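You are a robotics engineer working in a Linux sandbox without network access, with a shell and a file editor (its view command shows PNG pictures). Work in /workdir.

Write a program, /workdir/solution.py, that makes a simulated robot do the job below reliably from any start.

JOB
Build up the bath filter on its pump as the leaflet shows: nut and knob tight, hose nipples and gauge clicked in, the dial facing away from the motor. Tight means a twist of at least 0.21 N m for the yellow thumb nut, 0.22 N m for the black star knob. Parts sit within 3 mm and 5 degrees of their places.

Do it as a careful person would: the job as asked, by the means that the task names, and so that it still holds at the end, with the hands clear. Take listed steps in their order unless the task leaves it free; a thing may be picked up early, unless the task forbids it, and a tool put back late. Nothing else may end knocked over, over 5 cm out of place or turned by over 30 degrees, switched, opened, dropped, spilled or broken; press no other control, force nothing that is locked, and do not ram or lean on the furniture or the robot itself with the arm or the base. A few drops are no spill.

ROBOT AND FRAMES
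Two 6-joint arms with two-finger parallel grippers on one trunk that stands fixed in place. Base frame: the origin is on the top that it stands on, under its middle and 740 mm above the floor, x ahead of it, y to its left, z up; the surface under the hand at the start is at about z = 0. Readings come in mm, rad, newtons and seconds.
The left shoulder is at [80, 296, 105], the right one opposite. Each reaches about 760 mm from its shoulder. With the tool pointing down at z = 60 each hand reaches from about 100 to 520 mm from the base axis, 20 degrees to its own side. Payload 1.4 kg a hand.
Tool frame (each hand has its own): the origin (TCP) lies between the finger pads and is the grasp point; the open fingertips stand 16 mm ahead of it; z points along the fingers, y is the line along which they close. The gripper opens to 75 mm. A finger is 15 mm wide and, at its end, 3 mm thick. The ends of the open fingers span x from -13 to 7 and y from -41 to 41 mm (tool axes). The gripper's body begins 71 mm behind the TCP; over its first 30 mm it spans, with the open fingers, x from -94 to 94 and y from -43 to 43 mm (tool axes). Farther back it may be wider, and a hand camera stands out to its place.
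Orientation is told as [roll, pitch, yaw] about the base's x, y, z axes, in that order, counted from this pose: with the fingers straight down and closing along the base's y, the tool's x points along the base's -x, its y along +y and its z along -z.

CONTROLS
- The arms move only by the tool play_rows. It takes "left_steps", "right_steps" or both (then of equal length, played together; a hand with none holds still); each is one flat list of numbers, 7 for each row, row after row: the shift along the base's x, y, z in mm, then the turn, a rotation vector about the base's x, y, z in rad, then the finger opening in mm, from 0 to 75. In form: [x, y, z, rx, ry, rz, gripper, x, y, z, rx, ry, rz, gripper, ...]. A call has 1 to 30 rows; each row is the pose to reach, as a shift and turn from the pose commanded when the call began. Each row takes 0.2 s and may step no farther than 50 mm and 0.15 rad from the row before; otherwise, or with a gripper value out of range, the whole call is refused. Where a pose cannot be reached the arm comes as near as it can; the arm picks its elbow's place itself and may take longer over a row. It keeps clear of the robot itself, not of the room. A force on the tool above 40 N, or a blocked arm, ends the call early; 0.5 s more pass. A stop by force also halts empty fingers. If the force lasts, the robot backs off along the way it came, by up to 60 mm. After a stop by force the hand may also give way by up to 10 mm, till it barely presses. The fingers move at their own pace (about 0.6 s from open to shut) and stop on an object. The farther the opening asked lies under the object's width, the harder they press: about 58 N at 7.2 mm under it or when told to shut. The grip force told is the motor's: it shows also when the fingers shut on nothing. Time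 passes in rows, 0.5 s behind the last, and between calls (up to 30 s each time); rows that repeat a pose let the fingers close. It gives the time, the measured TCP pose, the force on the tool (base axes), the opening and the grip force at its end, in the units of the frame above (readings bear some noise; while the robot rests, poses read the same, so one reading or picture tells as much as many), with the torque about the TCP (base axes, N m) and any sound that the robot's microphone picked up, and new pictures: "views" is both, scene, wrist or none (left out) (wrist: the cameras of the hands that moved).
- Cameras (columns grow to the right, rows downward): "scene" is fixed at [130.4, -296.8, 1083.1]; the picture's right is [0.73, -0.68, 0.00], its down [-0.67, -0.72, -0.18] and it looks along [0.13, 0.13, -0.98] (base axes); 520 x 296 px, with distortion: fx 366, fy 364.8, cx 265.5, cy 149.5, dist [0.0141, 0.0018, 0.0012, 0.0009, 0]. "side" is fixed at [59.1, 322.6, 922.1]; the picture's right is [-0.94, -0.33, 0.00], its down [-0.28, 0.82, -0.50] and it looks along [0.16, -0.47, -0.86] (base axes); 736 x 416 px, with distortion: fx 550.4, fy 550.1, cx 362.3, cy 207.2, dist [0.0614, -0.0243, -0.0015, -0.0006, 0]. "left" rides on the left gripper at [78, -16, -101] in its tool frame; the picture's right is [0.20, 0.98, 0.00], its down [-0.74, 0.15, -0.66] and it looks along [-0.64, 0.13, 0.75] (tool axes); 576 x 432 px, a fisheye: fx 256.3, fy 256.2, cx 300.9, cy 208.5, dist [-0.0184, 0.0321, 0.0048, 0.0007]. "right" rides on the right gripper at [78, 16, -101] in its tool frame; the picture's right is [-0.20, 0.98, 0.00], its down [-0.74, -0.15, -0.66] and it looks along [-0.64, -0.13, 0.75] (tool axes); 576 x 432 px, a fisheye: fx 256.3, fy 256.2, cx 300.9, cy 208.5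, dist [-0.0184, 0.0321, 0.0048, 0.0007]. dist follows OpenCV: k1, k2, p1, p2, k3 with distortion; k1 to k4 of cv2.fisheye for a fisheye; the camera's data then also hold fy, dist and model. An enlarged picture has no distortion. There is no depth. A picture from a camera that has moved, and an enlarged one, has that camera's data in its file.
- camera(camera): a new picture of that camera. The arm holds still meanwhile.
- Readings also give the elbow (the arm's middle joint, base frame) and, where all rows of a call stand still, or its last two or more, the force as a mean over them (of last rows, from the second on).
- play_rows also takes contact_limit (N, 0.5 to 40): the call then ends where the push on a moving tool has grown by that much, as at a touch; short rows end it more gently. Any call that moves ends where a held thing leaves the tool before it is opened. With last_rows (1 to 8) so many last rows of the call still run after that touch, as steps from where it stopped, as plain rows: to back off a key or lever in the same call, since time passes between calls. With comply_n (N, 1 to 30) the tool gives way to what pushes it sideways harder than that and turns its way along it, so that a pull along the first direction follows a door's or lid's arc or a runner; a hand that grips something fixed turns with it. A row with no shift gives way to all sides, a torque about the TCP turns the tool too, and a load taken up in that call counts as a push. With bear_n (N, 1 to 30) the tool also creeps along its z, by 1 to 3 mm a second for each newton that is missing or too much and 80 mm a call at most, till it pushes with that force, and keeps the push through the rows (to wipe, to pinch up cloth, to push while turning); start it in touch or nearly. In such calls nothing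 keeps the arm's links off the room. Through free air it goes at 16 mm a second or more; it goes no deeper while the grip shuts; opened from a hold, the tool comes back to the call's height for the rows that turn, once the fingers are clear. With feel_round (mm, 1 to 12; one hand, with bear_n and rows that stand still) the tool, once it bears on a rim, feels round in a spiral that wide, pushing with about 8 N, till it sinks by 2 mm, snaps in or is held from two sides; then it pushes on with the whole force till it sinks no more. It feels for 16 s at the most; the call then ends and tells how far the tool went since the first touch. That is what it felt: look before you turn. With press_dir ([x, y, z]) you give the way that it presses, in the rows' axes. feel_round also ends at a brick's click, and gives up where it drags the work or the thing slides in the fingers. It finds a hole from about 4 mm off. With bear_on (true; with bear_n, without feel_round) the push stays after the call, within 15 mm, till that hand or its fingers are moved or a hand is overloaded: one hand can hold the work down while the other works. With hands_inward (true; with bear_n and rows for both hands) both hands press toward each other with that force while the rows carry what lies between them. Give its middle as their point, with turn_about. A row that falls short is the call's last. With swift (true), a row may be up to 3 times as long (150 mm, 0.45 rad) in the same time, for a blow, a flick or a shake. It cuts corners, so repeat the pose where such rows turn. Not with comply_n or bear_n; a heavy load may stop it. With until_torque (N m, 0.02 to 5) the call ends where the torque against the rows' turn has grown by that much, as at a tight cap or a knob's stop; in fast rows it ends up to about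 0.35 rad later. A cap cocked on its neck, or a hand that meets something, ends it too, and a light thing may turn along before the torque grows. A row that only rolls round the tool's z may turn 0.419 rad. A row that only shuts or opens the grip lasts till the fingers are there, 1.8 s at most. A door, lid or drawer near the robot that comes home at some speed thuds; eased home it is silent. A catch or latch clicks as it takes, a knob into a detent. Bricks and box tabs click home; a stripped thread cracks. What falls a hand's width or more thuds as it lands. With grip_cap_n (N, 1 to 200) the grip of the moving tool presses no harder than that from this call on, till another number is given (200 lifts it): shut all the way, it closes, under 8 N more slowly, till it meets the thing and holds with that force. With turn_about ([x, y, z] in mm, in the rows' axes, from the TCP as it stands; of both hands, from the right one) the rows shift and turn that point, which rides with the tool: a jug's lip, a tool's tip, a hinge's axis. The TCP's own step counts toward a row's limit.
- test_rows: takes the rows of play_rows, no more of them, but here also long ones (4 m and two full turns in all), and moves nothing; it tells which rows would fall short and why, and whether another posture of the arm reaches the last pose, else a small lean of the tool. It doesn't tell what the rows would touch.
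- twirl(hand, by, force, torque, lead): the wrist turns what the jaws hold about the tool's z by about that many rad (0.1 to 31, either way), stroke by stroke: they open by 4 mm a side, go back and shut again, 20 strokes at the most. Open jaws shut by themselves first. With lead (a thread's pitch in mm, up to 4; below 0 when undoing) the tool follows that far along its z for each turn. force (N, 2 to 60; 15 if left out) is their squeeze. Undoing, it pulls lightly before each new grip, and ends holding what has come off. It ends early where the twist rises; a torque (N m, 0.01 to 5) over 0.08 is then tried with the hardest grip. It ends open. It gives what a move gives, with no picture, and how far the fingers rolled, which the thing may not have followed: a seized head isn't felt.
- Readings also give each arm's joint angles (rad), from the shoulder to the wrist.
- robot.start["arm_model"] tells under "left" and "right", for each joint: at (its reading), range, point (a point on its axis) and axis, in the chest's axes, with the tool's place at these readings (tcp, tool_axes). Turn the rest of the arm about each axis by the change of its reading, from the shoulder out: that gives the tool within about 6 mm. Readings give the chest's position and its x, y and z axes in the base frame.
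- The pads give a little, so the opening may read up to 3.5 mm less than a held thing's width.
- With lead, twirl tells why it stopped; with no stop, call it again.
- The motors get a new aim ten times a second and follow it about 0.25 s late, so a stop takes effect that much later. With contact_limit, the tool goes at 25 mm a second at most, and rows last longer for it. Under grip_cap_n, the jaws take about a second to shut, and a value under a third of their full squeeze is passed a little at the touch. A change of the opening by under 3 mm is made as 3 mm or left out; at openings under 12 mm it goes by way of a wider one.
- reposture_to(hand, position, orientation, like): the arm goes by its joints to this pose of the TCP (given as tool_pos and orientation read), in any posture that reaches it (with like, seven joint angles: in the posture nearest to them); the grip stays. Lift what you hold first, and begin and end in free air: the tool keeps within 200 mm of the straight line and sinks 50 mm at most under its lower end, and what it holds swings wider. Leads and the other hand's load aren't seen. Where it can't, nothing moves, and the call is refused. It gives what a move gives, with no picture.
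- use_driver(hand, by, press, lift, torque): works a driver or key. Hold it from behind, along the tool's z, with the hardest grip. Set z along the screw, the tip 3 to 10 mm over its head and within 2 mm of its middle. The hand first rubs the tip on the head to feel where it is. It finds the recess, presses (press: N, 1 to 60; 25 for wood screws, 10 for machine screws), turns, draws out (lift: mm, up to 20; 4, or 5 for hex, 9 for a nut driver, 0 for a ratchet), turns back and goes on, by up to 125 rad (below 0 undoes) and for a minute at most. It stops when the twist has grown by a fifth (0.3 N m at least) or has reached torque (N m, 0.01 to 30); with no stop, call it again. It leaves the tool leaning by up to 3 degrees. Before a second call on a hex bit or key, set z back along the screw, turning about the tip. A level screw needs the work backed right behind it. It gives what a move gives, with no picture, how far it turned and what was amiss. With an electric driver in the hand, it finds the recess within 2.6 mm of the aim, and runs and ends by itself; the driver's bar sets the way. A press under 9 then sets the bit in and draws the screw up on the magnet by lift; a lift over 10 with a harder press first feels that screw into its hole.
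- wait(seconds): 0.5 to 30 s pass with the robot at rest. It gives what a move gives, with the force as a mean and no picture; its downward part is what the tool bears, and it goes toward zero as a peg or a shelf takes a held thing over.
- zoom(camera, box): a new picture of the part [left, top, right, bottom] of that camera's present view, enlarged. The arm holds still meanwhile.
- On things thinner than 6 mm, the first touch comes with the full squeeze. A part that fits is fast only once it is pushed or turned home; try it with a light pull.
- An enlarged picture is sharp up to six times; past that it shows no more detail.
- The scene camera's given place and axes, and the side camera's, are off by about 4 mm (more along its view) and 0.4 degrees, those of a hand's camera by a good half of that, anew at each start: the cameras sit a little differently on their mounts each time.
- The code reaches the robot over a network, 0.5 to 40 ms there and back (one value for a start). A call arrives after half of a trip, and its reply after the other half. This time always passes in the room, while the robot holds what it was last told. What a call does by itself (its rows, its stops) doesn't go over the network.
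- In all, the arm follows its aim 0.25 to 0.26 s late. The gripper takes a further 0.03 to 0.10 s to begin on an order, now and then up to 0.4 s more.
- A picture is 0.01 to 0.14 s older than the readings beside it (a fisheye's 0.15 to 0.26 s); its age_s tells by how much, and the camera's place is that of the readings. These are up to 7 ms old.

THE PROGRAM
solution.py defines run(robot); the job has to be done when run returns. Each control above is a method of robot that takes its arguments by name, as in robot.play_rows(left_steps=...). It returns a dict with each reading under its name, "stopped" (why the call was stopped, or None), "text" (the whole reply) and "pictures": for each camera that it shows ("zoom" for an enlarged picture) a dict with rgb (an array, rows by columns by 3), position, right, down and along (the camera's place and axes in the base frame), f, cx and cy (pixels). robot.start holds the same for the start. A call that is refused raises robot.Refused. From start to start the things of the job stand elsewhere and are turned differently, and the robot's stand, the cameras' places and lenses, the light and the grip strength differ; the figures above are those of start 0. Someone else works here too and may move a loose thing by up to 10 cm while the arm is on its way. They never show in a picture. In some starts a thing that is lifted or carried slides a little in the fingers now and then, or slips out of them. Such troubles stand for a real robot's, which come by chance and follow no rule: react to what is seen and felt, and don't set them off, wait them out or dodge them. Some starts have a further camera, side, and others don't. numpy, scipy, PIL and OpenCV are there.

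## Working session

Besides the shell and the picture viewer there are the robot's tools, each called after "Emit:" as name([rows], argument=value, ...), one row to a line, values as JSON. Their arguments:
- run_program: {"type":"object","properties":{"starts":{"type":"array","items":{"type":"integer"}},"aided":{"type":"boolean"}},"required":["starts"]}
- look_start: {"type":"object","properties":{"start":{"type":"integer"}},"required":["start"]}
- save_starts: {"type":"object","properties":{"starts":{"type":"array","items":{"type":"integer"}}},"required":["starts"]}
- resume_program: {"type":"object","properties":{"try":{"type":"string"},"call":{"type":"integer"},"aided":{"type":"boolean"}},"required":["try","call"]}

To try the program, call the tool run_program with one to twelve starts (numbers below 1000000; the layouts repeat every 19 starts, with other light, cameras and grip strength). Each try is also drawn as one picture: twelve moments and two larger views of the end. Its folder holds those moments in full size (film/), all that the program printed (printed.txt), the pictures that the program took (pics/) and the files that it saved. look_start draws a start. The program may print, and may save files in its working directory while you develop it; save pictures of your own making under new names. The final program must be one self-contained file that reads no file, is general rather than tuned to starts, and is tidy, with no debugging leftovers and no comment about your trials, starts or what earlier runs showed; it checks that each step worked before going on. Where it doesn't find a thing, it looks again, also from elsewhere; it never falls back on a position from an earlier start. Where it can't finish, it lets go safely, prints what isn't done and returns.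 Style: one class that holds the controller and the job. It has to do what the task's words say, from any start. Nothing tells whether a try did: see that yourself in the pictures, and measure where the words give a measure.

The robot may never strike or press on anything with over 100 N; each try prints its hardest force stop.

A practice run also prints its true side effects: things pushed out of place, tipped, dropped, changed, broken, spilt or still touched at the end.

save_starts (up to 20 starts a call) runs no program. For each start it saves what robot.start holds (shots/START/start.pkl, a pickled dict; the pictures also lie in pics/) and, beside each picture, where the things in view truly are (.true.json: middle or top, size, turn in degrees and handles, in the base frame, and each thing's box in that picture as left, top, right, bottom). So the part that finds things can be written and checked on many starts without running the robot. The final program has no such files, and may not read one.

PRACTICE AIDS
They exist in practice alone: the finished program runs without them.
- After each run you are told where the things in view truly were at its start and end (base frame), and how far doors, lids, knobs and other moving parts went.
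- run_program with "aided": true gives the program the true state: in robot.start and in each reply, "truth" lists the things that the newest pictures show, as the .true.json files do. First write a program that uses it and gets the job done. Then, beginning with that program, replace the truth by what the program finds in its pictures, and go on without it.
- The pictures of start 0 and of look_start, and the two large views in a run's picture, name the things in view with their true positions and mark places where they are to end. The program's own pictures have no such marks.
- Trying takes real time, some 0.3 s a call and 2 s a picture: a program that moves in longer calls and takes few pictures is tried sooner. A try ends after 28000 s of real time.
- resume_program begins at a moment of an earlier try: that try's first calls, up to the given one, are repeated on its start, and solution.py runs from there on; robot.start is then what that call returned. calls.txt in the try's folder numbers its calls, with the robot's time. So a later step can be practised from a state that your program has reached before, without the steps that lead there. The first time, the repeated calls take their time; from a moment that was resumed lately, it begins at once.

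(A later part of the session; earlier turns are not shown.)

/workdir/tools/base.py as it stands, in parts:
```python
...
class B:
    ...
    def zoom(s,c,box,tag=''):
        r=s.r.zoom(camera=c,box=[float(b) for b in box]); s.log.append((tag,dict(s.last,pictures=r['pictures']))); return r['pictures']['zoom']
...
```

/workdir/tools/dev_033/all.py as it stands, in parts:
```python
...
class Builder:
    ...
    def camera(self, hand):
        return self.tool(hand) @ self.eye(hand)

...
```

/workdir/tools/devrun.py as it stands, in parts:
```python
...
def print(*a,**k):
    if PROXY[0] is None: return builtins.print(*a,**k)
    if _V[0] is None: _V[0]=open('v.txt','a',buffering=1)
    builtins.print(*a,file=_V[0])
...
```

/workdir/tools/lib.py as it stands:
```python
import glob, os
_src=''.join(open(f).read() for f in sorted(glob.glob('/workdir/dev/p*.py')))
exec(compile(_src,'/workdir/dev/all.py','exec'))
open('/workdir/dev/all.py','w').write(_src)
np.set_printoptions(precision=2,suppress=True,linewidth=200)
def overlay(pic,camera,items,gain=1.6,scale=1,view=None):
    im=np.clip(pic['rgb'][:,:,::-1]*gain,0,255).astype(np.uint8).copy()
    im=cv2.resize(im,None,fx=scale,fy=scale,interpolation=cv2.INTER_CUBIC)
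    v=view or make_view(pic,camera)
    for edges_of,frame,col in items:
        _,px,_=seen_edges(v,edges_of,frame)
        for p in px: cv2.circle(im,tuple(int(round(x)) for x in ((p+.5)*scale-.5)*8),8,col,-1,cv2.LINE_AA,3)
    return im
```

```bash
cd /workdir; cat dev/p5_builder.py
```

```text
CLEAR = 5.5
TIGHT = 25.0
FEW_EDGES = 40
SURE = 0.6
PATIENCE = 4500.0
RESTING = (0.0, -0.9, 2.1, 1.2, 0.0, 0.0)
LOOK_NOISE = np.diag([0.7, 0.7, 0.7, 0.0025, 0.0025, 0.0025]) ** 2


class Builder:
    """Controls the two arms and does the job."""

    def __init__(self, robot):
        self.robot = robot
        self.troubles = (RuntimeError, ValueError, TypeError, IndexError, cv2.error, robot.Refused)
        self.state = {key: value for key, value in robot.start.items() if key != "pictures"}
        self.lens = {name: {key: value for key, value in picture.items() if key != "rgb"} | {
            "size": picture["rgb"].shape[1::-1]} for name, picture in robot.start["pictures"].items()}
        self.foot = {hand: np.r_[robot.start["arm_model"][hand]["point"][0][:2], 0.0] for hand in HANDS}
        self.base = {hand: pose(self.foot[hand]) for hand in HANDS}
        self.mount = {hand: invert(self.reading(hand)) @ camera_pose(self.lens[hand]) for hand in HANDS}
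        self.aimed = {hand: self.reading(hand) for hand in HANDS}
        self.opening = dict.fromkeys(HANDS, OPEN)
        self.load = dict.fromkeys(HANDS)
        # Unknowns of each arm (nine of its joints, six of its camera, five of its base), then three of the pump.
        own = [0.022] * 6 + [0.0012, 0.002, 0.006] + [2.2] * 3 + [0.005] * 3 + [6, 4, 1.5, 0.006, 0.009]
        shared = [0] * 15 + [0, 0, 1.5, 0.006, 0.02]
        self.errors = np.zeros(43)
        self.doubt = np.diag(np.square(own + own + [12, 9, 0.03]))
        self.doubt[:40, :40] += np.kron(np.ones((2, 2)), np.diag(np.square(shared)))
        self.pump = None
        self.leaflet = None
        self.leaflet_match = 0.25
        self.scene_error = np.eye(4)
        self.parts = []
        self.refuted = []
        self.bare = np.zeros(len(SPOTS), bool)
        self.shunned = {hand: [] for hand in HANDS}
        self.trail = {hand: [] for hand in HANDS}
        self.steps = list(STEPS)
        self.uncalibrated = list(HANDS)
        self.clicked = False

    # Where the arms truly are

    def reading(self, hand):
        axes = Rotation.from_euler("xyz", self.state[hand + "_orientation"]).as_matrix()
        return pose(self.state[hand + "_tool_pos"], axes @ np.diag([-1.0, 1.0, -1.0]))

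    @staticmethod
    def unknowns(hand):
        return 20 * HANDS.index(hand) + np.arange(20)

    def joint_error(self, hand, joints):
        return joint_errors(joints) @ self.errors[self.unknowns(hand)[:9]]

    def joints(self, hand):
        read = inverse(pose(self.foot[hand]), self.reading(hand), nearest=True)
        return read + self.joint_error(hand, read)

    def tool(self, hand):
        return forward(self.base[hand], self.joints(hand))[0]

    def as_read(self, hand, tool):
        joints = inverse(self.base[hand], tool, nearest=True)
        joints[1:4] += max(0.42 - joints[2], 0) * np.array([-0.5, 1, -0.5])
        read = joints - self.joint_error(hand, joints)
        return forward(pose(self.foot[hand]), joints - self.joint_error(hand, read))[0]

    def eye(self, hand):
        """The hand's camera in its tool frame."""
        return nudged(self.mount[hand], self.errors[self.unknowns(hand)[9:15]])

    def camera(self, hand):
        return self.tool(hand) @ self.eye(hand)

    def width(self, hand):
        return self.state[hand + "_grip_width"]

    # Moving

    def call(self, control, **arguments):
        reply = getattr(self.robot, control)(**arguments)
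        self.state.update({key: value for key, value in reply.items() if key != "pictures"})
        self.clicked |= any(sound in (reply.get("heard") or "") for sound in ("snap", "click"))
        return reply

    def play(self, hand, poses, opening=None, pace=45.0, spin=0.14, still=0, **options):
        """Goes through the poses in straight lines. Gives why it was stopped, or None."""
        if opening is not None:
            self.opening[hand] = float(np.clip(opening, 0, OPEN))
        # Each move ends a little off at random, so only half of a small miss is counted.
        start, rows = self.reading(hand), []
        miss = step_between(start, self.aimed[hand])
        if size(miss) < 2.6:
            start = nudged(start, miss / 2)
        targets = [self.as_read(hand, tool) for tool in poses]
        targets += targets[-1:] * still
        self.aimed[hand] = targets[-1]
        while targets:
            last = rows[-1] if rows else np.zeros(6)
            step = step_between(start, targets[0]) - last
            count = int(np.ceil(max(np.linalg.norm(step[:3]) / pace, np.linalg.norm(step[3:]) / spin, 0.5)))
            rows.append(last + step / count)
            if count == 1:
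                targets.pop(0)
            if not targets or len(rows) == 30 or np.linalg.norm(rows[-1][3:]) > 2.6:
                steps = np.c_[rows, np.full(len(rows), self.opening[hand])].ravel().tolist()
                stopped = self.call("play_rows", **{hand + "_steps": steps}, **options)["stopped"]
                if stopped:
                    self.aimed[hand] = self.reading(hand)
                    return stopped
                start, rows = nudged(start, rows[-1]), []
        return None

    def settle(self, hand, tool, tolerance=1.3, tries=3, **options):
        """Goes straight to a pose and takes out what the soft joints leave."""
        for _ in range(tries):
            stopped = self.play(hand, [tool], still=2, **options)
            if stopped or size(step_between(self.tool(hand), tool)) < tolerance:
                break
        return stopped

    def grip(self, hand, opening, **options):
        rows = 2 + int(abs(opening - self.width(hand)) / 25) + 4 * (opening < self.width(hand))
        return self.play(hand, [self.tool(hand)], opening, still=rows, **options)

    # Keeping clear

    def solids(self, hand, but=None, folded=False):
        """All that this hand has to keep clear of, with the other arm as it is or folded."""
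        solids = stand_solids(self.foot, 1000)
        if self.pump is not None:
            solids += bench_solids(self.pump) + pump_solids(self.pump)
        if self.leaflet is not None:
            solids += leaflet_solids(self.leaflet)
        for part in self.parts:
            if part is not but and not any(part is load for load in self.load.values()):
                solids += shape_solids(part.kind, part.pose, 0 if part.fitted else 3)
        other = opposite(hand)
        tool, points, _ = forward(self.base[other], RESTING if folded else self.joints(other))
        balls = np.vstack([link_probes(points), np.c_[carry(tool, [(-10, 0, -15), (-44, 0, -90), (60, 0, -110)]),
                                                     [55, 75, 45]]])
        solids += [post(pose(centre), radius, -radius, radius) for *centre, radius in balls + (0, 0, 0, 10)]
        return packed(solids)

    def probes(self, hand, opening, kind=None, grip=None):
        probes = hand_probes(opening, self.mount[hand][:3, 3])
        if kind is None:
            return probes
        load = shape_probes(kind)
        return np.vstack([probes, np.c_[carry(grip, load[:, :3]), load[:, 3]]])

    def clearances(self, hand, joints, probes, solids):
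        """The gaps between the arm and each solid; last, from hand to upper arm or from wrist to the arm's axis."""
        tool, points, _ = forward(self.base[hand], joints)
        balls = np.c_[carry(tool, probes[:, :3]), probes[:, 3]]
        links = link_probes(points)
        own = np.linalg.norm(balls[:, None, :3] - links[:4, :3], axis=2) - balls[:, 3:] - links[:4, 3]
        outward = (points[4] - points[0]) @ heading(joints[0]) - 25
        return np.r_[gaps(solids, np.vstack([balls, links[3:]])), min(own.min(), outward)]

    def crowding(self, hand, tools, probes, solids):
        """How near a run of poses comes to things, the stand above all; infinite where it touches one."""
        cost, berth = 0.0, np.where(np.arange(len(solids[0]) + 1) < 6, 38, 22)
        for tool in tools:
            clear = self.clearances(hand, inverse(self.base[hand], tool), probes, solids)
            if clear.min() < CLEAR - 2.5:
                return np.inf
            cost = max(cost, (np.maximum(berth - clear, 0) ** 2).sum() / 100 + TIGHT * (clear.min() < CLEAR))
        return cost

    def strain(self, hand, tool):
        """What speaks against the posture for a pose; infinite where it is out of reach."""
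        joints = inverse(self.base[hand], tool)
        room = -1 if joints is None else joint_room(joints - self.errors[self.unknowns(hand)[:6]])
        if room < 0.02:
            return np.inf
        return ((max(0.3 - room, 0) / 0.12) ** 2 + TIGHT * (room < 0.06) + (max(joints[2] - 2.55, 0) / 0.3) ** 2
                + (max(0.9 - joints[2], 0) / 0.15) ** 2 + 0.4 * joints[5] ** 2
                + sum(60 * np.exp(-((joints - other) ** 2).sum() / 0.08) for other in self.shunned[hand]))

    def unseen(self, hand, tools, kind, frame, solids):
        """The share of a part that the solids hide from the hand's camera, for each pose of the tool."""
        eyes = np.array([carry(tool, self.mount[hand][:3, 3]) for tool in tools])
        return np.mean([blocked(solids, point, eyes) for point in carry(frame, landmarks(kind))], 0)

    def easiest(self, hand, runs, probes, solids, extra=0.0):
        """The cost and the number of the easiest of several runs of poses."""
        strains = np.array([max(self.strain(hand, tool) for tool in run) for run in runs], float) + extra
        best = (np.inf, 0)
        for k in np.argsort(strains):
            if strains[k] < best[0]:
                best = min(best, (strains[k] + self.crowding(hand, runs[k], probes, solids), k))
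        return best

    def lifts(self, hand, joints, scatter):
        """Raised postures near the given one, and so many more that are scattered round it."""
        tool = forward(self.base[hand], joints)[0]
        away = tool[:3, 3] - self.foot[hand]
        yaw, reach = tool_yaw(tool), np.hypot(*away[:2])
        lean = np.arctan2(tool[:3, 2] @ heading(yaw), -tool[2, 2])
        poses = [shifted(tool, UP * rise) for rise in (40, 90, 150)]
        poses += [pose(tool[:3, 3] + UP * rise, tool_axes(yaw, lean + more))
                  for rise, more in ((90, 0.35), (170, 0.6))]
        poses += [pose(self.foot[hand] + heading(bearing(away)) * np.clip(reach, 250, far) + UP * height,
                       tool_axes(bearing(away), tilt * DEG))
                  for far, height, tilt in ((400, 215, 30), (270, 215, 30), (400, 290, 50), (280, 330, 55))]
        postures = [inverse(self.base[hand], each) for each in poses]
        postures += [joints - (0, back, back, 0, 0, 0) for back in (0.12, 0.3)] + [np.r_[joints[0], RESTING[1:]]]
        postures += list(joints + np.random.default_rng(0).normal(0, (0.55, 0.17, 0.2, 0.3, 0.35, 0.5), (scatter, 6)))
        return [np.clip(each, *(JOINT_RANGE + (0.09, -0.09)).T) for each in postures if each is not None]

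    def route(self, hand, goal, probes, solids, margin, scatter):
        """The tool's poses along a way to the goal (joint angles) that keeps the margin, or None."""
        start = self.joints(hand)
        nodes = self.lifts(hand, start, scatter) + self.lifts(hand, goal, scatter) + self.trail[hand] * bool(scatter)
        nodes = [start, goal] + [node for node in nodes if self.clearances(hand, node, probes, solids).min() > margin]
        places = np.array([forward(self.base[hand], node)[0][:3, 3] for node in nodes])
        ends = [self.clearances(hand, node, probes, solids) for node in nodes[:2]]
        lengths = 1.5 + np.maximum(np.abs(np.array(nodes)[:, None] - nodes).max(2) / 0.12,
                                   np.linalg.norm(places[:, None] - places, axis=2) / 40)
        known = {}

        def passable(a, b):
            for joints in np.linspace(nodes[a], nodes[b], int(2.5 * lengths[a, b])):
                from_ends = np.linalg.norm(forward(self.base[hand], joints)[0][:3, 3] - places[:2], axis=1)
                wanted = np.minimum(margin, np.minimum(*(end - 2 + margin * way / 120
                                                         for end, way in zip(ends, from_ends))))
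                if (self.clearances(hand, joints, probes, solids) < wanted).any():
                    return False
            return True

        while True:
            total, before = dijkstra(lengths, indices=0, return_predecessors=True)
            if not np.isfinite(total[1]):
                return None
            way = [1]
            while way[0]:
                way.insert(0, before[way[0]])
            for a, b in zip(way, way[1:]):
                if not known.setdefault((a, b), (a, b) in known or passable(a, b)):
                    lengths[a, b] = lengths[b, a] = np.inf
                    break
            else:
                return [forward(self.base[hand], joints)[0] for a, b in zip(way, way[1:])
                        for joints in np.linspace(nodes[a], nodes[b], int(lengths[a, b]) + 1)[1:]]

    def passes(self, hand, tools):
        """Whether the robot lets the arm pass the rest of itself on the way through these poses."""
        rows = [np.zeros(7)]
        for k in np.linspace(len(tools) - 1, 0, min(len(tools), 30)).astype(int)[::-1]:
            step = step_between(self.reading(hand), self.as_read(hand, tools[k]))
            turns = np.array([step[3:], step[3:] - 2 * np.pi * unit(step[3:])])
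            rows.append(np.r_[step[:3], turns[np.linalg.norm(turns - rows[-1][3:6], axis=1).argmin()], OPEN])
        return "would meet" not in self.robot.test_rows(**{hand + "_steps": np.ravel(rows[1:]).tolist()})["text"]

    def shun(self, hand, tool):
        self.shunned[hand].append(inverse(self.base[hand], tool, nearest=True))

    def try_travel(self, hand, tool, opening=None, then=()):
        """Takes the hand to a pose in free air. False where there is no way to it and on to the poses `then`."""
        load = self.load[hand]
        widest = max(self.width(hand), opening or 0)
        probes = self.probes(hand, widest, *((load.kind, load.grip) if load else ()))
        goal = inverse(self.base[hand], tool)
        if goal is None:
            return False
        for margin, scatter in ((24, 0), (15, 0), (30, 60), (15, 60), (8, 0), (8, 150)):
            way = self.route(hand, goal, probes, self.solids(hand), margin, scatter)
            if way is not None and self.passes(hand, [*way, *then]):
                break
        else:
            self.shun(hand, tool)
            return False
        self.trail[hand] = (self.trail[hand] + [inverse(self.base[hand], each, True) for each in way[::3]])[-25:]
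        stopped = self.play(hand, way, opening, still=3)
        miss = step_between(self.tool(hand), tool)
        if stopped or np.linalg.norm(miss[:3]) > 25 or np.linalg.norm(miss[3:]) > 0.15:
            self.shun(hand, tool)
            raise RuntimeError(f"the {hand} arm was held up: {stopped or 'it fell short'}")
        if np.linalg.norm(miss[:3]) > 3:
            self.settle(hand, tool, 3, 2)
        return True

    def travel(self, hand, tool, opening=None, then=()):
        """Takes the hand to a pose in free air, if need be with the other arm swung aside."""
        if self.try_travel(hand, tool, opening, then):
            return
        other = opposite(hand)
        aside = [self.aloft(other, swing, 250, 30) for swing in (1.1, 0.8, 1.5, 0.5) if self.load[other] is None]
        if not (self.stretch(other, aside) and self.try_travel(hand, tool, opening, then)):
            raise RuntimeError(f"there is no clear way for the {hand} arm")

    def holds(self, hand):
        return abs(self.width(hand) - self.load[hand].width) < 5

    # Looking

    def look(self, hand, centre, radius):
        """An enlarged picture of a ball of space, with what the hand hides marked."""
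        lens, camera = self.lens[hand], self.camera(hand)
        pixel = project(lens, camera, centre)[0]
        half = max(lens["f"] * np.arctan2(radius, np.linalg.norm(centre - camera[:3, 3])), 40)
        half = min(half, lens["size"][1] / 2)
        pixel = np.clip(pixel, half, np.array(lens["size"]) - half)
        picture = self.call("zoom", camera=hand, box=np.r_[pixel - half, pixel + half].tolist())["pictures"]["zoom"]
        view = make_view(picture, self.camera(hand))
        view.hand, view.tool = hand, self.tool(hand)
        return view

    def hide(self, view, but=None):
        """Marks what the hand and its load hide, and what the pump and the other parts hide of the part `but`."""
        load, hulls = self.load[view.hand], hand_hulls(self.width(view.hand))
        if load is not None and load is not but and load.kind != "sleeve":
            hulls += [carry(load.grip, hull) for hull in hull_points(SHAPES[load.kind])]
        cover(view, [carry(view.tool, hull) for hull in hulls])
        if but is not None and but is not load:
            others = [part for part in self.parts if part is not but and (part.fitted or part.kind != "sleeve")
                      and not (part.kind == but.kind == "disc" and part.fitted and but.fitted)]
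            view.screens = screens(pump_solids(self.pump)
                                   + [solid for part in others for solid in shape_solids(part.kind, part.pose)])

    def slopes(self, hand, point):
        """How a thing at this point seems to move with each unknown of the arm that looks at it."""
        joints = self.joints(hand)
        slopes = np.zeros((6, len(self.errors)))
        slopes[:, self.unknowns(hand)] = -np.c_[
            jacobian(self.base[hand], joints, point) @ joint_errors(joints),
            lever(point - self.camera(hand)[:3, 3]) @ both(self.tool(hand)[:3, :3]),
            lever(point - self.foot[hand])[:, :5]]
        return slopes

    def learn(self, slopes, spread, found):
        """Takes a fit into the unknowns (a Kalman update)."""
        gain = self.doubt @ slopes.T @ np.linalg.inv(spread)
        self.errors += gain @ found.step
        self.doubt -= gain @ (spread - found.spread) @ gain.T
        for hand in HANDS:
            self.base[hand] = nudged(pose(self.foot[hand]), np.r_[self.errors[self.unknowns(hand)[15:]], 0])
        if self.pump is not None:
            x, y, turn = self.errors[-3:]
            change = shifted(swung(np.eye(4), self.pump[:3, 3], UP * turn), (x, y, 0))
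            self.pump, self.scene_error, self.errors[-3:] = change @ self.pump, change @ self.scene_error, 0
            self.leaflet = None if self.leaflet is None else change @ self.leaflet
            for part in self.parts:
                part.pose = change @ part.pose

    def see_fingers(self, hand):
        """Finds how the camera sits on the hand, from the open fingers."""
        for _ in range(2):
            view = self.look(hand, carry(self.tool(hand), (0, 0, -5)), 62)
            view.camera = invert(view.tool) @ view.camera
            slopes = np.zeros((6, len(self.errors)))
            slopes[:, self.unknowns(hand)[9:15]] = -lever(-self.eye(hand)[:3, 3])
            spread = slopes @ self.doubt @ slopes.T + np.diag([0.3] * 3 + [0.004] * 3) ** 2
            found = best_fit(view, lambda eye: finger_edges(self.width(hand)), np.eye(4), spread, 7, 0.85, 6)
            if found.support > 0.6:
                self.learn(slopes, spread, found)
                return True
        return False

    def see_pump(self, hand):
        """The pump's pose as this hand sees it from where it is, or None."""
        view = self.look(hand, carry(self.pump, (0, 0, DECK)), 115)
        self.hide(view)
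        slopes = self.slopes(hand, self.pump[:3, 3])
        slopes[[0, 1, 5], [-3, -2, -1]] = 1
        spread = slopes @ self.doubt @ slopes.T + LOOK_NOISE
        doubt = np.sqrt(np.trace(spread[:3, :3]))
        standing = screens(pump_solids(np.eye(4))[3:] + [solid for part in self.parts if part.fitted for solid
                                                         in shape_solids(part.kind, invert(self.pump) @ part.pose)])
        found = best_fit(view, lambda eye: DECK_EDGES[~blocked(standing, eye, DECK_EDGES[:, :3])], self.pump, spread,
                         4 + 2 * doubt, SUPPORT["pump"], 16, min(2 + doubt / 3, 6))
        if found.support < 0.8 * SUPPORT["pump"] or found.count < 25:
            return None
        self.learn(slopes, spread, found)
        return self.camera(hand) @ invert(view.camera) @ found.pose

    def see_loose(self, hand, part, doubt):
        """Finds a part on the bench near where it is thought to be. False where it is plainly not there."""
        kind, centre = part.kind, middle(part)
        slopes = self.slopes(hand, part.pose[:3, 3])
        spread = slopes @ self.doubt @ slopes.T + LOOK_NOISE
        search = 2 * doubt + 2 * np.sqrt(np.trace(spread[:3, :3]))
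        view = self.look(hand, centre, SIZE[kind] + search)
        self.hide(view, part)
        turning = lever(part.pose[:3, 3] - centre)[:, 5] * doubt * (0.06 if kind == "knob" else 0.025)
        rolling = np.r_[0, 0, 0, part.pose[:3, 2]] * 0.02 * (kind == "gauge")
        spread += np.diag([doubt, doubt, 0, 0, 0, 0]) ** 2 * 4 + np.outer(turning, turning) + np.outer(rolling, rolling)
        if len(seen_edges(view, edges_of(kind), part.pose)[0]) < FEW_EDGES:
            return True
        found = best_fit(view, edges_of(kind), part.pose, spread, search, SUPPORT[kind], 12)
        if kind == "nipple" and found.support < SUPPORT[kind]:
            flipped = swung(part.pose, carry(part.pose, UP * ANCHOR[kind]), UP * np.pi)
            other = best_fit(view, edges_of(kind), flipped, spread, search, SUPPORT[kind], 12)
            if other.support > found.support + 0.15:
                part.pose = flipped
                return self.see_loose(hand, part, doubt)
        if found.support < FAIR * SUPPORT[kind]:
            return False
        if found.support > 0.9 * SUPPORT[kind]:
            self.learn(slopes, spread, found)
        if kind == "disc" and mirrors(view, found.pose) is not None:
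            part.shiny = mirrors(view, found.pose)
        if kind == "gauge":
            found.pose = stem_turned(view, found.pose)
        part.pose = self.camera(hand) @ invert(view.camera) @ found.pose
        return True

    def see_load(self, hand):
        """Finds how the part sits in the fingers: about as it was taken, unless it has plainly slid."""
        part = self.load[hand]
        part.pose, sound = self.tool(hand) @ part.grip, SUPPORT[part.kind]
        view = self.look(hand, middle(part), SIZE[part.kind] + 10)
        self.hide(view, part)
        view.camera = invert(view.tool) @ view.camera
        pads = lever(part.taken[:3, 3] - (2, 0, 10))
        still, slid = (pads @ np.diag([slide, 0.4, slide, 0.006, pivot, 0.006]) ** 2 @ pads.T
                       for slide, pivot in ((0.7, 0.015), (4.0, 0.15)))
        found = best_fit(view, edges_of(part.kind), part.taken, still, 2.5, sound + 0.1, 4)
        if found.support < sound + 0.1:
            other = best_fit(view, edges_of(part.kind), part.taken, slid, 12, 0.9, 12)
            if other.support > max(found.support + 0.15, sound + 0.05):
                found, part.taken = other, other.pose
        if found.support < FAIR * sound:
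            return False
        part.grip = found.pose
        return True

    def see_seat(self, hand, step):
        """The place of a step's part as this hand sees it from where it is."""
        pump = self.see_pump(hand)
        return (self.pump if pump is None else pump) @ pose(step.seat)

    def see_standing(self, hand, part, seat, rises):
        """How far over its seat a part that was let go stands, or None where it is plainly not there."""
        kind = part.kind
        if kind in FITTINGS:
            rises = (*rises, *(rise for rise in (0.5, 4, 7.5) if abs(rise - rises[0]) > 1.5))
        guesses = [flat_pose(*seat[:3, 3] + UP * rise, bearing(part.pose[:3, 0])) for rise in rises]
        part.pose = guesses[0]
        view = self.look(hand, middle(part), SIZE[kind] + 14)
        self.hide(view, part)
        if len(seen_edges(view, edges_of(kind), part.pose)[0]) < FEW_EDGES:
            return rises[0]
        spread = np.diag([0.7, 0.7, 1.5, 0.012, 0.012, {"knob": 0.35, "gauge": 0.15}.get(kind, 0.001)]) ** 2
        fits = [best_fit(view, edges_of(kind), guess, spread, 2, SUPPORT[kind], 2 if kind == "disc" else 8)
                for guess in guesses]
        found = max(fits, key=lambda each: each.support + 0.04 * (each is fits[0]))
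        if found.support < FAIR * SUPPORT[kind]:
            return None
        part.pose = found.pose
        return found.pose[2, 3] - seat[2, 3]
```

```bash
cd /workdir; sed -n 330,400p runs/033_start92/calls.txt | tr '\n' ';'; cat tools/solution_dev.py; cat tools/devrun.py
```

```text
330 424.4 s zoom;331 424.4 s zoom;332 424.4 s zoom;333 431.8 s test_rows;334 434.3 s play_rows;335 434.4 s zoom;336 434.7 s test_rows;337 436.0 s play_rows;338 436.0 s zoom;339 436.3 s test_rows;340 437.6 s play_rows;341 439.7 s play_rows;342 440.6 s play_rows;343 440.8 s test_rows;344 443.8 s play_rows;345 443.8 s zoom;346 443.9 s zoom;347 445.3 s play_rows;348 445.3 s zoom;349 445.5 s zoom;350 448.3 s play_rows;351 449.4 s play_rows;352 451.0 s play_rows;353 451.0 s zoom;354 451.2 s zoom;355 455.3 s test_rows;356 458.2 s play_rows;357 458.2 s zoom;358 458.3 s zoom;359 460.0 s play_rows;360 461.1 s play_rows;361 463.3 s play_rows;362 467.8 s play_rows;363 468.9 s play_rows;364 473.5 s play_rows;365 475.6 s play_rows;366 480.1 s play_rows;367 481.3 s play_rows;368 485.8 s play_rows;369 487.9 s play_rows;370 492.5 s play_rows;371 493.6 s play_rows;372 498.1 s play_rows;373 499.3 s play_rows;374 501.4 s play_rows;375 505.9 s play_rows;376 507.1 s play_rows;377 511.6 s play_rows;378 513.7 s play_rows;379 518.3 s play_rows;380 519.4 s play_rows;381 524.0 s play_rows;382 524.0 s zoom;383 524.1 s zoom;384 526.4 s play_rows;385 530.9 s play_rows;386 532.0 s play_rows;387 536.6 s play_rows;388 538.7 s play_rows;389 543.3 s play_rows;390 544.4 s play_rows;391 549.0 s play_rows;392 550.1 s play_rows;393 552.2 s play_rows;394 556.8 s play_rows;395 558.3 s play_rows;396 562.9 s play_rows;397 565.0 s play_rows;398 569.5 s play_rows;399 570.6 s play_rows;400 575.2 s play_rows;import sys; sys.path.insert(0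,'/workdir/tools')
from devrun import whole
def run(robot): whole(robot)
"""Development wrapper: logging, overlays and checkpoints around the job code."""
import os,sys,pickle,time,json
os.environ.setdefault('OMP_NUM_THREADS','1')
sys.path.insert(0,'/workdir/tools')
import lib
from lib import *
import builtins
_V=[None]
def print(*a,**k):
    if PROXY[0] is None: return builtins.print(*a,**k)
    if _V[0] is None: _V[0]=open('v.txt','a',buffering=1)
    builtins.print(*a,file=_V[0])
def say(*a):
    builtins.print(*a)
    if PROXY[0] is not None: print('!!',*a)
lib.print=say
class Proxy:
    limit=1300
    def __init__(s,robot): s.r=robot; s.start=robot.start; s.Refused=robot.Refused; s.n=0; s.log=[]; s.truth=robot.start.get('truth'); s.verbose=False; s.spent={}
    def __getattr__(s,name):
        def f(**k):
            if s.n>s.limit: raise KeyError('call limit')
            t=time.time(); r=getattr(s.r,name)(**k); s.n+=1; c=s.spent.setdefault(name,[0,0]); c[0]+=1; c[1]+=time.time()-t
            if r.get('truth') is not None: s.truth=r['truth']
            s.log.append((s.n,name,k,{a:b for a,b in r.items() if a not in('pictures',)}))
            if r.get('stopped'): print(f'   [{s.n}] STOP',r['stopped'])
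            for l in r['text'].split('\n'):
                if any(w in l.lower() for w in('sound','click','thud','crack','heard','short')): print(f'   [{s.n}] TEXT',l)
            return r
        return f
FITS=[]; PROXY=[None]
_fit=lib.best_fit
def logged_fit(view,shape,guess,spread,search,enough,tries,reach=2.5):
    f=_fit(view,shape,guess,spread,search,enough,tries,reach); who=sys._getframe(1).f_code.co_name
    if who in('<genexpr>','<listcomp>'): who=sys._getframe(2).f_code.co_name
    if who in('find_pump','sleeve_pose') or PROXY[0] is None: return f
    n=PROXY[0].n; k=len(FITS)
    loc=sys._getframe(1).f_locals; part=loc.get('part'); nm=getattr(part,'kind','')
    print(f'   [{n}] fit{k} {who} {nm} step',f.step[:3],np.degrees(f.step[3:]),'sup %.2f n %d sur %.1f'%(f.support,f.count,f.surprise))
    FITS.append(dict(n=n,who=who,name=nm,kind=getattr(part,'kind',''),lens={a:b for a,b in view.lens.items() if a!='rgb'},camera=view.camera,hidden=np.packbits(view.hidden),screens=view.screens,guess=guess,spread=spread,search=search,reach=reach,pose=f.pose,support=f.support,width=PROXY[0].b.width(view.hand) if hasattr(view,'hand') else 0))
    rgb=view.lens['rgb']; im=overlay(view.lens,view.camera,[(shape,f.pose,(0,255,0))],gain=float(np.clip(110/rgb.mean(),1,2.2)),view=view)
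    cs,_=cv2.findContours(view.hidden,cv2.RETR_LIST,cv2.CHAIN_APPROX_SIMPLE); cv2.drawContours(im,cs,-1,(255,0,255),1)
    cv2.putText(im,f'{who} {nm} {f.support:.2f}',(4,im.shape[0]-8),0,.6,(0,255,255),2)
    cv2.imwrite(f'f{k:03d}.jpg',im)
    if not os.path.exists(f'r{n:04d}.npy'): pass
    return f
lib.best_fit=best_fit=logged_fit
def begin(robot,resume=None):
    p=Proxy(robot); PROXY[0]=p
    if resume:
        d=pickle.load(open(resume,'rb')); b=Builder.__new__(Builder); b.__dict__.update(d['b']); b.robot=p; p.n=d['n']
        b.state.update({k:v for k,v in robot.start.items() if k!='pictures'})
    else: b=Builder(p)
    p.b=b
    return b,p
def checkpoint(b,tag=''):
    p=b.robot; pickle.dump(dict(n=p.n,b={k:v for k,v in b.__dict__.items() if k not in('robot','survey')}),open(f'cp{p.n}.pkl','wb'))
    print(f'== checkpoint {p.n} t={b.state["t"]} {tag}')
def finish(b):
    pickle.dump(dict(fits=FITS,log=b.robot.log),open('log.pkl','wb'))
    for h in HANDS:
        e=b.errors[b.unknowns(h)]; print('errors',h,np.degrees(e[:9]),e[9:12],np.degrees(e[12:15]),'base',e[15:18],np.degrees(e[18:]))
    print('scene_error',b.scene_error[:2,3],'pump',None if b.pump is None else b.pump[:2,3])
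    print('time',{k:(v[0],round(v[1])) for k,v in b.robot.spent.items()},'cpu %d'%time.process_time())
NAMES={'blue filter grid':('blue grid','disc'),'white filter disc':('white disc','disc'),'black carbon disc':('carbon disc','disc'),'steel press plate':('steel plate','disc'),'clear filter sleeve':('sleeve','sleeve'),'grey filter lid':('lid','lid'),'yellow thumb nut':('nut','nut'),'black star knob':('knob','knob'),'red hose nipple':('red nipple','nipple'),'blue hose nipple':('blue nipple','nipple'),'pressure gauge':('gauge','gauge')}
def truth_things(start):
    import glob
    T={}
    for f in glob.glob(f'/workdir/shots/{start}/pics/*.true.json'):
        for t in json.load(open(f))['things']: T[(t['name'],tuple(t['centre']))]=t
    return list(T.values())
def truth_pose(t):
    name,kind=NAMES[t['name']]; c=t['centre']
    if kind in('nipple','gauge'):
        return flat_pose(c[0],c[1],9.7 if kind=='nipple' else 10,(t['yaw']-90)*DEG)@pose(axes=rotation([0,np.pi/2,0]))@pose((0,0,-27 if kind=='nipple' else -33.4))
    return flat_pose(c[0],c[1],0,0)
def use_truth(b,start):
    for t in truth_things(start):
        if t['name'] in NAMES:
            name,kind=NAMES[t['name']]; b.parts.append(SimpleNamespace(name=name,kind=kind,tint=TINT[name],pose=truth_pose(t),fitted=False,score=1.0,tone=np.array([0,0,name=='white disc'])))
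        c=t['centre']
        if t['name']=='fittings holder': b.pump=flat_pose(c[0],c[1],0,(t['yaw']+90)*DEG)@pose((5,355,0))
        if t['name']=='filter leaflet': b.leaflet=flat_pose(c[0],c[1],0,(t['yaw']+90)*DEG)@pose((-97,0,0))
def report(b,h,tag=''):
    s=b.state; print(f'  {tag} t={s["t"]} tool',b.tool(h)[:3,3],'F',s[h+'_force'],'T',s[h+'_wrist_torque'],'w',s[h+'_grip_width'],s[h+'_finger_force'])

TINT={'blue grid':'blue','white disc':'light','carbon disc':'dark','steel plate':'light','sleeve':'clear','lid':'light','nut':'yellow','knob':'dark','red nipple':'red','blue nipple':'blue','gauge':'dark'}
def inventory(b):
    print('pump',b.pump[:2,3],round(np.degrees(bearing(b.pump[:3,0]))),'leaflet',b.leaflet is not None)
    print('parts',' | '.join('%s %s %d,%d %.2f'%(q.tint,q.kind,*middle(q)[:2],q.score)+(' h%d'%np.degrees(bearing(-q.pose[:3,2])) if q.kind in FITTINGS else '') for q in b.loose()))
_plan=Builder.plan
def logged_plan(self,step,parts):
    t=time.time(); p=_plan(self,step,parts)
    if p is None: print('PLAN none',step.name); return p
    print('PLAN',step.name,middle(p.part)[:2],p.hand,'lean',p.way.lean,'cost %.1f'%p.cost,'' if p.spot is None else 'via %s'%carry(p.spot,UP*MIDDLE[step.kind])[:2],'(%.1fs)'%(time.time()-t))
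    return p
Builder.plan=logged_plan

def traced(name):
    f=getattr(Builder,name)
    def g(self,*a,**k):
        r=f(self,*a,**k)
        print('  [%d] t=%.0f %s ->'%(getattr(self.robot,'n',0),self.state['t'],name),*[('%.2f'%x if isinstance(x,float) else x) for x in (r if isinstance(r,tuple) else [r]) if not isinstance(x,(np.ndarray,SimpleNamespace))],
              *( ['%s lean %.0f turn %.0f cost %.1f'%(r.hand,r.lean/DEG,r.turn/DEG,r.cost)] if name=='plan_turn' else []))
        return r
    setattr(Builder,name,g)
for _n in('overlook','pick','lower','insert','see_standing','plan_turn','straddle','put_down','recover','screw','push_home','aim','drag'): traced(_n)
_do=Builder.do
def logged_do(self,step):
    checkpoint(self,step.name); _do(self,step)
Builder.do=logged_do
_note=Builder.note
def logged_note(self,view,*a):
    _note(self,view,*a); inventory(self) if self.pump is not None else None
    cv2.imwrite('plan%d.jpg'%self.robot.n,view.lens['rgb'][...,::-1]) if PROXY[0] is not None else None
Builder.note=logged_note
def whole(robot,resume=None):
    import traceback
    b,p=begin(robot,resume); t0=time.time()
    if resume: b.survey=lambda:None
    try: b.build()
    except Exception: say(traceback.format_exc()[-900:])
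    b.__dict__.pop('survey',None)
    finish(b); say('left:',len(b.steps),'real %d s'%(time.time()-t0))
```

```bash
cd /workdir; cp solution.py tools/solution_033.py; cat > solution.py <<'E'
def run(robot):
    s=robot.start
    print({k:v for k,v in s.items() if k.startswith('left') or k in('t','stopped')})
    for c in ('scene','side','left'):
        try: robot.camera(camera=c)
        except Exception as e: print(e)
    robot.zoom(camera='scene',box=[130,40,330,240])
E
cat dev/p9_job.py; cat dev/p7_survey.py
```

```text
    # The job

    def recover(self):
        """Lays down what is held, gets the arms out of the way and looks the bench over anew."""
        for hand in HANDS:
            part = self.load[hand]
            if part is not None and not self.holds(hand):
                self.load[hand] = None
                self.parts = [other for other in self.parts if other is not part]
            if self.load[hand] is None and self.state[hand + "_finger_force"] > 3:
                self.grip(hand, self.width(hand) + 10)
            if self.tool(hand)[2, 3] < 200:
                self.play(hand, [shifted(self.tool(hand), 20 * UP)], pace=15)
            if self.load[hand] is not None:
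                self.lay_aside(hand)
            self.fold(hand)
        self.note(self.overview())

    def lay_aside(self, hand):
        part, solids = self.load[hand], self.solids(hand)
        part.grip = part.taken = part.way.grip
        for place in self.spots(part, self.foot[hand] + (340, 0, 0))[:60]:
            for turn in range(0, 360, 30) if part.kind in FITTINGS else (0,):
                spot = resting(part.kind, *place[:2], bearing(place - self.foot[hand]) + turn * DEG)
                if self.plan_pick(hand, part.kind, spot, part, solids)[0] < 8:
                    return self.put_down(hand, spot)
        raise RuntimeError(f"there is no place to lay the {part.kind} down")

    def do(self, step):
        """Does one step of the leaflet, anew where something goes wrong."""
        part = None
        for left in range(5, -1, -1):
            try:
                if left < 5:
                    self.recover()
                while self.uncalibrated:
                    self.calibrate(self.uncalibrated[0])
                    self.uncalibrated.pop(0)
                part = part or self.set_in(step)
                if step.kind in PITCH:
                    self.screw(step, part)
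                elif step.kind in FITTINGS:
                    self.push_home(step, part)
                return
            except self.troubles as trouble:
                if not left or self.state["t"] > PATIENCE:
                    raise
                print(f"Trying the {step.name} again: {trouble}")

    def build(self):
        try:
            self.survey()
            while self.steps:
                self.do(self.steps[0])
                self.steps.pop(0)
        except self.troubles as trouble:
            print(f"Not done: {', '.join(step.name for step in self.steps)} ({trouble})")
        for hand in HANDS:
            try:
                if self.load[hand] is not None:
                    self.lay_aside(hand)
                self.fold(hand)
            except self.troubles as trouble:
                print(f"The {hand} arm is not put away: {trouble}")


def run(robot):
    Builder(robot).build()

    # Surveying the bench

    def fold(self, hand):
        rest = forward(self.base[hand], RESTING)[0]
        miss = step_between(self.tool(hand), rest)
        if np.linalg.norm(miss[:3]) > 25 or np.linalg.norm(miss[3:]) > 0.15:
            self.travel(hand, rest)

    def aloft(self, hand, swing, reach, lean, turn=0.0):
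        """A pose high over the bench. The swing and the turn count away from the other arm."""
        swing, turn = np.sign(self.foot[hand][1]) * np.array([swing, turn])
        place = self.foot[hand] + reach * heading(swing) + (165 + 2 * lean) * UP
        return pose(place, tool_axes(swing + turn, lean * DEG))

    def stretch(self, hand, tools):
        """Goes to the first of these poses that has room round it. False where none has."""
        probes, solids = self.probes(hand, OPEN), self.solids(hand)
        return any(self.easiest(hand, [[tool]], probes, solids)[0] < 8 and self.try_travel(hand, tool, OPEN)
                   for tool in tools)

    def rise(self, hand):
        """Takes the hand up and back from where it starts, before anything is known of the bench."""
        tool = self.tool(hand)
        out = unit((tool[:3, 3] - self.foot[hand]) * (1, 1, 0))
        self.play(hand, [swung(shifted(tool, 70 * UP - 25 * out), tool[:3, 3] + 70 * UP, 0.3 * np.cross(out, UP))])
        self.fold(hand)

    def overview(self):
        """Enlarged pictures from the fixed camera that together show the bench within the arms' reach."""
        lens = self.lens["scene"]
        whole = np.array(lens["size"], float)
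        spots = np.array([(x, y, 0) for x in range(-180, 830, 40) for y in range(-1000, 1001, 40)], float)
        spots = spots[np.min([np.linalg.norm(spots - foot, axis=1) for foot in self.foot.values()], 0) < 730]
        pixels = project(lens, camera_pose(lens), spots)
        low, high = np.clip(pixels.min(0), 0, whole), np.clip(pixels.max(0), 0, whole)
        tile = whole * min(1.25 * lens["f"] / lens["position"][2], 0.5)
        counts = np.ceil((high - low) / (0.93 * tile)).astype(int)
        shots = []
        for left in np.linspace(low[0], high[0] - tile[0], counts[0]):
            for top in np.linspace(low[1], high[1] - tile[1], counts[1]):
                box = np.clip([(left, top), (left, top) + tile], 0, whole)
                if ((pixels > box[0]) & (pixels < box[1])).all(1).any():
                    picture = self.call("zoom", camera="scene", box=box.ravel().tolist())["pictures"]["zoom"]
                    shots.append((picture, self.scene_error @ camera_pose(picture)))
        return plan_view(shots, (-200, -900), (850, 900))

    def shadow(self, hand, joints, eye):
        """Circles (x, y, z, radius) on the bench that the arm hides from an eye."""
        tool, points, _ = forward(self.base[hand], joints)
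        probes = self.probes(hand, OPEN)
        balls = np.vstack([link_probes(points), np.r_[points[1], 50], np.r_[points[2], 62],
                           np.c_[carry(tool, probes[:, :3]), np.maximum(probes[:, 3], 6)]])
        balls = balls[balls[:, 2] + balls[:, 3] + 20 < eye[2]]
        return (balls - np.r_[eye, 0]) * eye[2] / (eye[2] - balls[:, 2:3]) + np.r_[eye, 0]

    def shaded(self, hand, tool):
        """The spots that the arm hides from the fixed camera, or nearly hides, with its tool in this pose."""
        circles = self.shadow(hand, inverse(self.base[hand], tool), self.lens["scene"]["position"])
        return (np.linalg.norm(SPOTS[:, None] - circles[:, :3], axis=2) < circles[:, 3] + 45).any(1)

    def masked(self, view):
        """What a view straight down leaves out, or the arms hide in it."""
        hidden = view.hidden.copy()
        for hand in HANDS:
            for *centre, radius in self.shadow(hand, self.joints(hand), view.camera[:3, 3]):
                pixel = project(view.lens, view.camera, centre)[0].astype(int)
                cv2.circle(hidden, tuple(pixel), int(radius / PLAN_STEP), 1, -1)
        return hidden

    def barred(self, view):
        """Where no loose part can be seen in a view straight down."""
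        marks = SimpleNamespace(lens=view.lens, camera=view.camera, hidden=np.ones_like(view.hidden))
        corners = project(view.lens, view.camera, carry(self.pump, BENCH))
        cv2.fillConvexPoly(marks.hidden, corners.astype(np.int32), 0)
        solids = pump_solids(self.pump)[:2] + bench_solids(self.pump)[3:] + stand_solids(self.foot)
        solids += [] if self.leaflet is None else leaflet_solids(self.leaflet)
        solids += [solid for part in self.parts if part.fitted for solid in shape_solids(part.kind, part.pose)]
        cover(marks, [solid_corners(solid) for solid in solids], 0)
        return marks.hidden | self.masked(view)

    def loose(self):
        return [part for part in self.parts if not part.fitted and not any(part is load for load in self.load.values())]

    def note(self, view, kinds=tuple(FACES)):
        """Takes in what a view straight down shows of the pump, the leaflet and the loose parts of these kinds."""
        colours = colour_maps(view)
        if self.pump is None:
            self.pump = find_pump(view)
            if self.pump is None:
                return
        if self.leaflet_match < 0.85:
            self.leaflet_match, self.leaflet = max((self.leaflet_match, self.leaflet),
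                                                   find_leaflet(view, self.pump, self.masked(view)), key=first)
        barred = self.barred(view)
        room = cv2.distanceTransform(1 - barred, cv2.DIST_L2, 3) * PLAN_STEP
        bare = np.float32((1 - np.max([colours[tint] for tint in colours if tint != "clear"], 0)) * (barred == 0))
        self.bare |= sample(cv2.blur(bare, (41, 41)), project(view.lens, view.camera, SPOTS)) > 0.85
        seen = [part for part in find_parts(view, barred) if part.kind in kinds]
        loose = [part for part in self.loose() if part.kind in kinds]
        for part in seen:
            part.score *= 0.7 ** sum(part.kind == other.kind and apart(part, other) < 15 for other in self.refuted)
        for part in loose:
            pixel = project(view.lens, view.camera, middle(part))
            gone = sample(room, pixel)[0] > SIZE[part.kind] and sample(cv2.blur(bare, (15, 15)), pixel)[0] > 0.7
            if not gone and not any(other.score > SURE and apart(part, other) < 25 for other in seen):
                seen.append(part)
        self.parts = [part for part in self.parts if not any(part is other for other in loose)]
        for part in sorted(seen, key=lambda part: -part.score):
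            needed = any((step.kind, step.tint) == (part.kind, part.tint) and self.candidates(step)[1]
                         for step in self.steps)
            if part.score > (0.4 if needed else SURE) and not any(overlap(part, other) for other in self.loose()):
                self.parts.append(part)

    def candidates(self, step, least=0.0):
        """The likeliest parts with the look of this step's part, and how many more there should be."""
        look = step.kind, step.tint
        wanted = sum((each.kind, each.tint) == look for each in self.steps)
        alike = [part for part in self.loose() if (part.kind, part.tint) == look and part.score > least]
        alike = sorted(alike, key=lambda part: -part.score)[:wanted]
        return alike, wanted - len(alike)

    def overviews(self):
        """Views from the fixed camera: with folded arms, and then with the arms off what they have hidden so far."""
        hidden = (np.abs(carry(invert(self.pump), SPOTS)[:, :2]) < (380, 600)).all(1)
        for hand in HANDS:
            self.fold(hand)
        for _ in range(5):
            still = hidden & np.any([self.shaded(hand, self.tool(hand)) for hand in HANDS], 0)
            if still.sum() == hidden.sum():
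                return
            yield self.overview()
            hidden = still
            for hand in HANDS:
                tools = [self.aloft(hand, swing, reach, lean) for swing in np.linspace(-1.4, 1.4, 9)
                         for reach, lean in ((170, 30), (330, 30), (480, 45))]
                now, *counts = (hidden[self.shaded(hand, tool)].sum() for tool in [self.tool(hand)] + tools)
                self.stretch(hand, [tools[k] for k in np.argsort(counts) if counts[k] < now])

    def glances(self):
        """Views from the hands' cameras, all round each arm."""
        for hand in HANDS:
            for swing, turn in ((0, 0), (-0.8, 0), (-0.8, 1.2), (-1.5, 0), (0.8, -1.2), (0.8, 0), (1.5, 0)):
                self.use(hand)
                if self.stretch(hand, [self.aloft(hand, swing, 230, lean, turn) for lean in (10, 15, 22)]):
                    yield self.glance(hand)

    def glance(self, hand):
        """What a hand's camera sees of the bench, as a view straight down."""
        picture, camera = self.call("camera", camera=hand)["pictures"][hand], self.camera(hand)
        own = make_view(picture, camera)
        cover(own, [carry(self.tool(hand), hull) for hull in hand_hulls(self.width(hand))])
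        view = plan_view([(picture, camera)], camera[:2, 3] - 400, camera[:2, 3] + 400)
        mask = plan_view([(picture | {"rgb": np.dstack([255 * own.hidden] * 3)}, camera)],
                         camera[:2, 3] - 400, camera[:2, 3] + 400)
        view.hidden |= mask.lens["rgb"][..., 0] > 0
        return view

    def survey(self):
        """Finds the pump, the leaflet and as many of the parts as the fixed camera can show."""
        self.note(self.overview())
        for hand in HANDS:
            self.rise(hand)
        # The walls are known only with the pump, so till then the arms swing toward each other.
        for swing, hand in ((swing, hand) for swing in (-1.1, -0.55) for hand in HANDS):
            if self.pump is None:
                self.use(hand)
                self.stretch(hand, [self.aloft(hand, swing, 300, 30)])
                self.note(self.overview())
        if self.pump is None:
            raise RuntimeError("the pump is not to be seen")
        for view in self.overviews():
            self.note(view)
            if not any(self.candidates(step, SURE)[1] for step in self.steps):
                break

    def locate(self, step):
        """The parts that may serve for a step, searched for where they aren't known for sure."""
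        def known(least):
            alike, missing = self.candidates(step, least)
            return [] if missing and least and step.matt else alike

        for view in () if known(SURE) else self.overviews():
            self.note(view)
            if known(SURE):
                break
        else:
            misled = any(part.kind == step.kind for part in self.refuted)
            for view in self.glances() if not known(SURE) and (misled or self.candidates(step)[1]) else ():
                self.note(view, [step.kind])
                if known(SURE):
                    break
        alike = known(SURE) or known(0)
        if step.matt:
            alike = sorted((part for part in alike if not part.shiny), key=lambda part: -part.tone[2])[:1]
        if not alike:
            raise RuntimeError(f"the {step.name} is not to be seen")
        return alike

    def use(self, hand):
        self.fold(opposite(hand))

    def calibrate(self, hand):
        """Learns an arm's errors from looks at its own fingers and at the pump, best while that is still bare."""
        self.use(hand)
        outward, looks = bearing(self.pump[:3, 3] - self.foot[hand]), 0
        options = [(back, lean, share) for back, lean in ((40, 25), (100, 30), (170, 38), (260, 45), (360, 50))
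                   for share in (1, 0.5, 0.2)]
        for turn in (0.2, -0.7, 1.1, -0.3, 0.6):
            runs = [[pose(self.pump[:3, 3] + 210 * UP - back * heading(outward + share * turn),
                          tool_axes(outward + share * turn, lean * DEG))] for back, lean, share in options]
            cost, best = self.easiest(hand, runs, self.probes(hand, OPEN), self.solids(hand),
                                      [back / 60 + 4 * (1 - share) for back, _, share in options])
            if cost < np.inf and looks < 3 and self.try_travel(hand, runs[best][0], OPEN):
                if not looks:
                    self.see_fingers(hand)
                looks += self.see_pump(hand) is not None
```

Emit:
resume_program(try="033_start92", call=313)

```text
start 92: the program ran to its end; ended at 411 s after 4 calls; force stops 1, the hardest at 55 N; side effects: bf nut is still touched; picture: runs/034_start92/film.png
truly, at the start (base frame, mm): blue filter grid middle [215.0, 567.0, 4.0], turned 163.0 degrees; white filter disc middle [355.0, 393.0, 4.0], turned -85.0 degrees; blue filter grid middle [323.0, 470.0, 4.0], turned -26.0 degrees; black carbon disc middle [218.0, 278.0, 4.0], turned -144.0 degrees; blue filter grid middle [348.0, 223.0, 4.0], turned 118.0 degrees; steel press plate middle [-33.0, 350.0, 4.0], turned -148.0 degrees; clear filter sleeve middle [105.0, 161.0, 40.0], turned 81.0 degrees; grey filter lid middle [252.0, -85.0, 7.0], turned -58.0 degrees; yellow thumb nut middle [22.0, 166.0, 7.0], turned 103.0 degrees; black star knob middle [78.0, -41.0, 15.0], turned -14.0 degrees; red hose nipple middle [146.0, 49.0, 9.0], turned -88.0 degrees; blue hose nipple middle [322.0, 26.0, 9.0], turned -17.0 degrees; pressure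 gauge middle [359.0, -157.0, 10.0], turned -109.0 degrees; filter leaflet middle [513.0, 187.0, 133.0], turned -88.0 degrees; green lens middle [278.0, -363.0, 23.0], turned -90.0 degrees; green lens middle [278.0, -447.0, 23.0], turned -90.0 degrees
truly, at the end (base frame, mm): blue filter grid middle [233.0, 151.0, 60.0], turned 80.0 degrees; white filter disc middle [233.0, 149.0, 68.0], turned -129.0 degrees; blue filter grid middle [233.0, 149.0, 76.0], turned -79.0 degrees; black carbon disc middle [233.0, 150.0, 84.0], turned -156.0 degrees; blue filter grid middle [233.0, 151.0, 92.0], turned 158.0 degrees; steel press plate middle [233.0, 149.0, 100.0], turned -149.0 degrees; clear filter sleeve middle [51.0, 90.0, 40.0], turned 81.0 degrees; grey filter lid middle [252.0, -85.0, 7.0], turned -58.0 degrees; yellow thumb nut middle [345.0, 295.0, 32.0], turned 3.0 degrees; black star knob middle [78.0, -41.0, 15.0], turned -14.0 degrees; red hose nipple middle [146.0, 49.0, 9.0], turned -88.0 degrees; blue hose nipple middle [322.0, 26.0, 9.0], turned -17.0 degrees; pressure gauge middle [359.0, -157.0, 10.0], turned -109.0 degrees; filter leaflet middle [513.0, 187.0, 133.0], turned -88.0 degrees; spectacle frame middle [197.0, -405.0, 24.0], turned -90.0 degrees; green lens middle [278.0, -447.0, 23.0], turned -90.0 degrees
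{'stopped': None, 't': 411.1, 'left_tool_pos': [344.4, 301.6, 41.3], 'left_orientation': [0.007, 0.23, 1.41], 'left_force': [-1.6, -1.5, -0.2], 'left_mean force': [-1.47, -0.91, 0.27], 'left_wrist_torque': [0.02, -0.01, -0.01], 'left_grip_width': 29.3, 'left_finger_force': 21.5, 'left_joint angles': [-0.265, 0.243, 0.0, 1.955, 1.049, 1.365, 1.133], 'left_elbow': [140.3, 322.0, 361.0], "left joints allow a turn about the tool's z of": [3.316, -0.873]}
```

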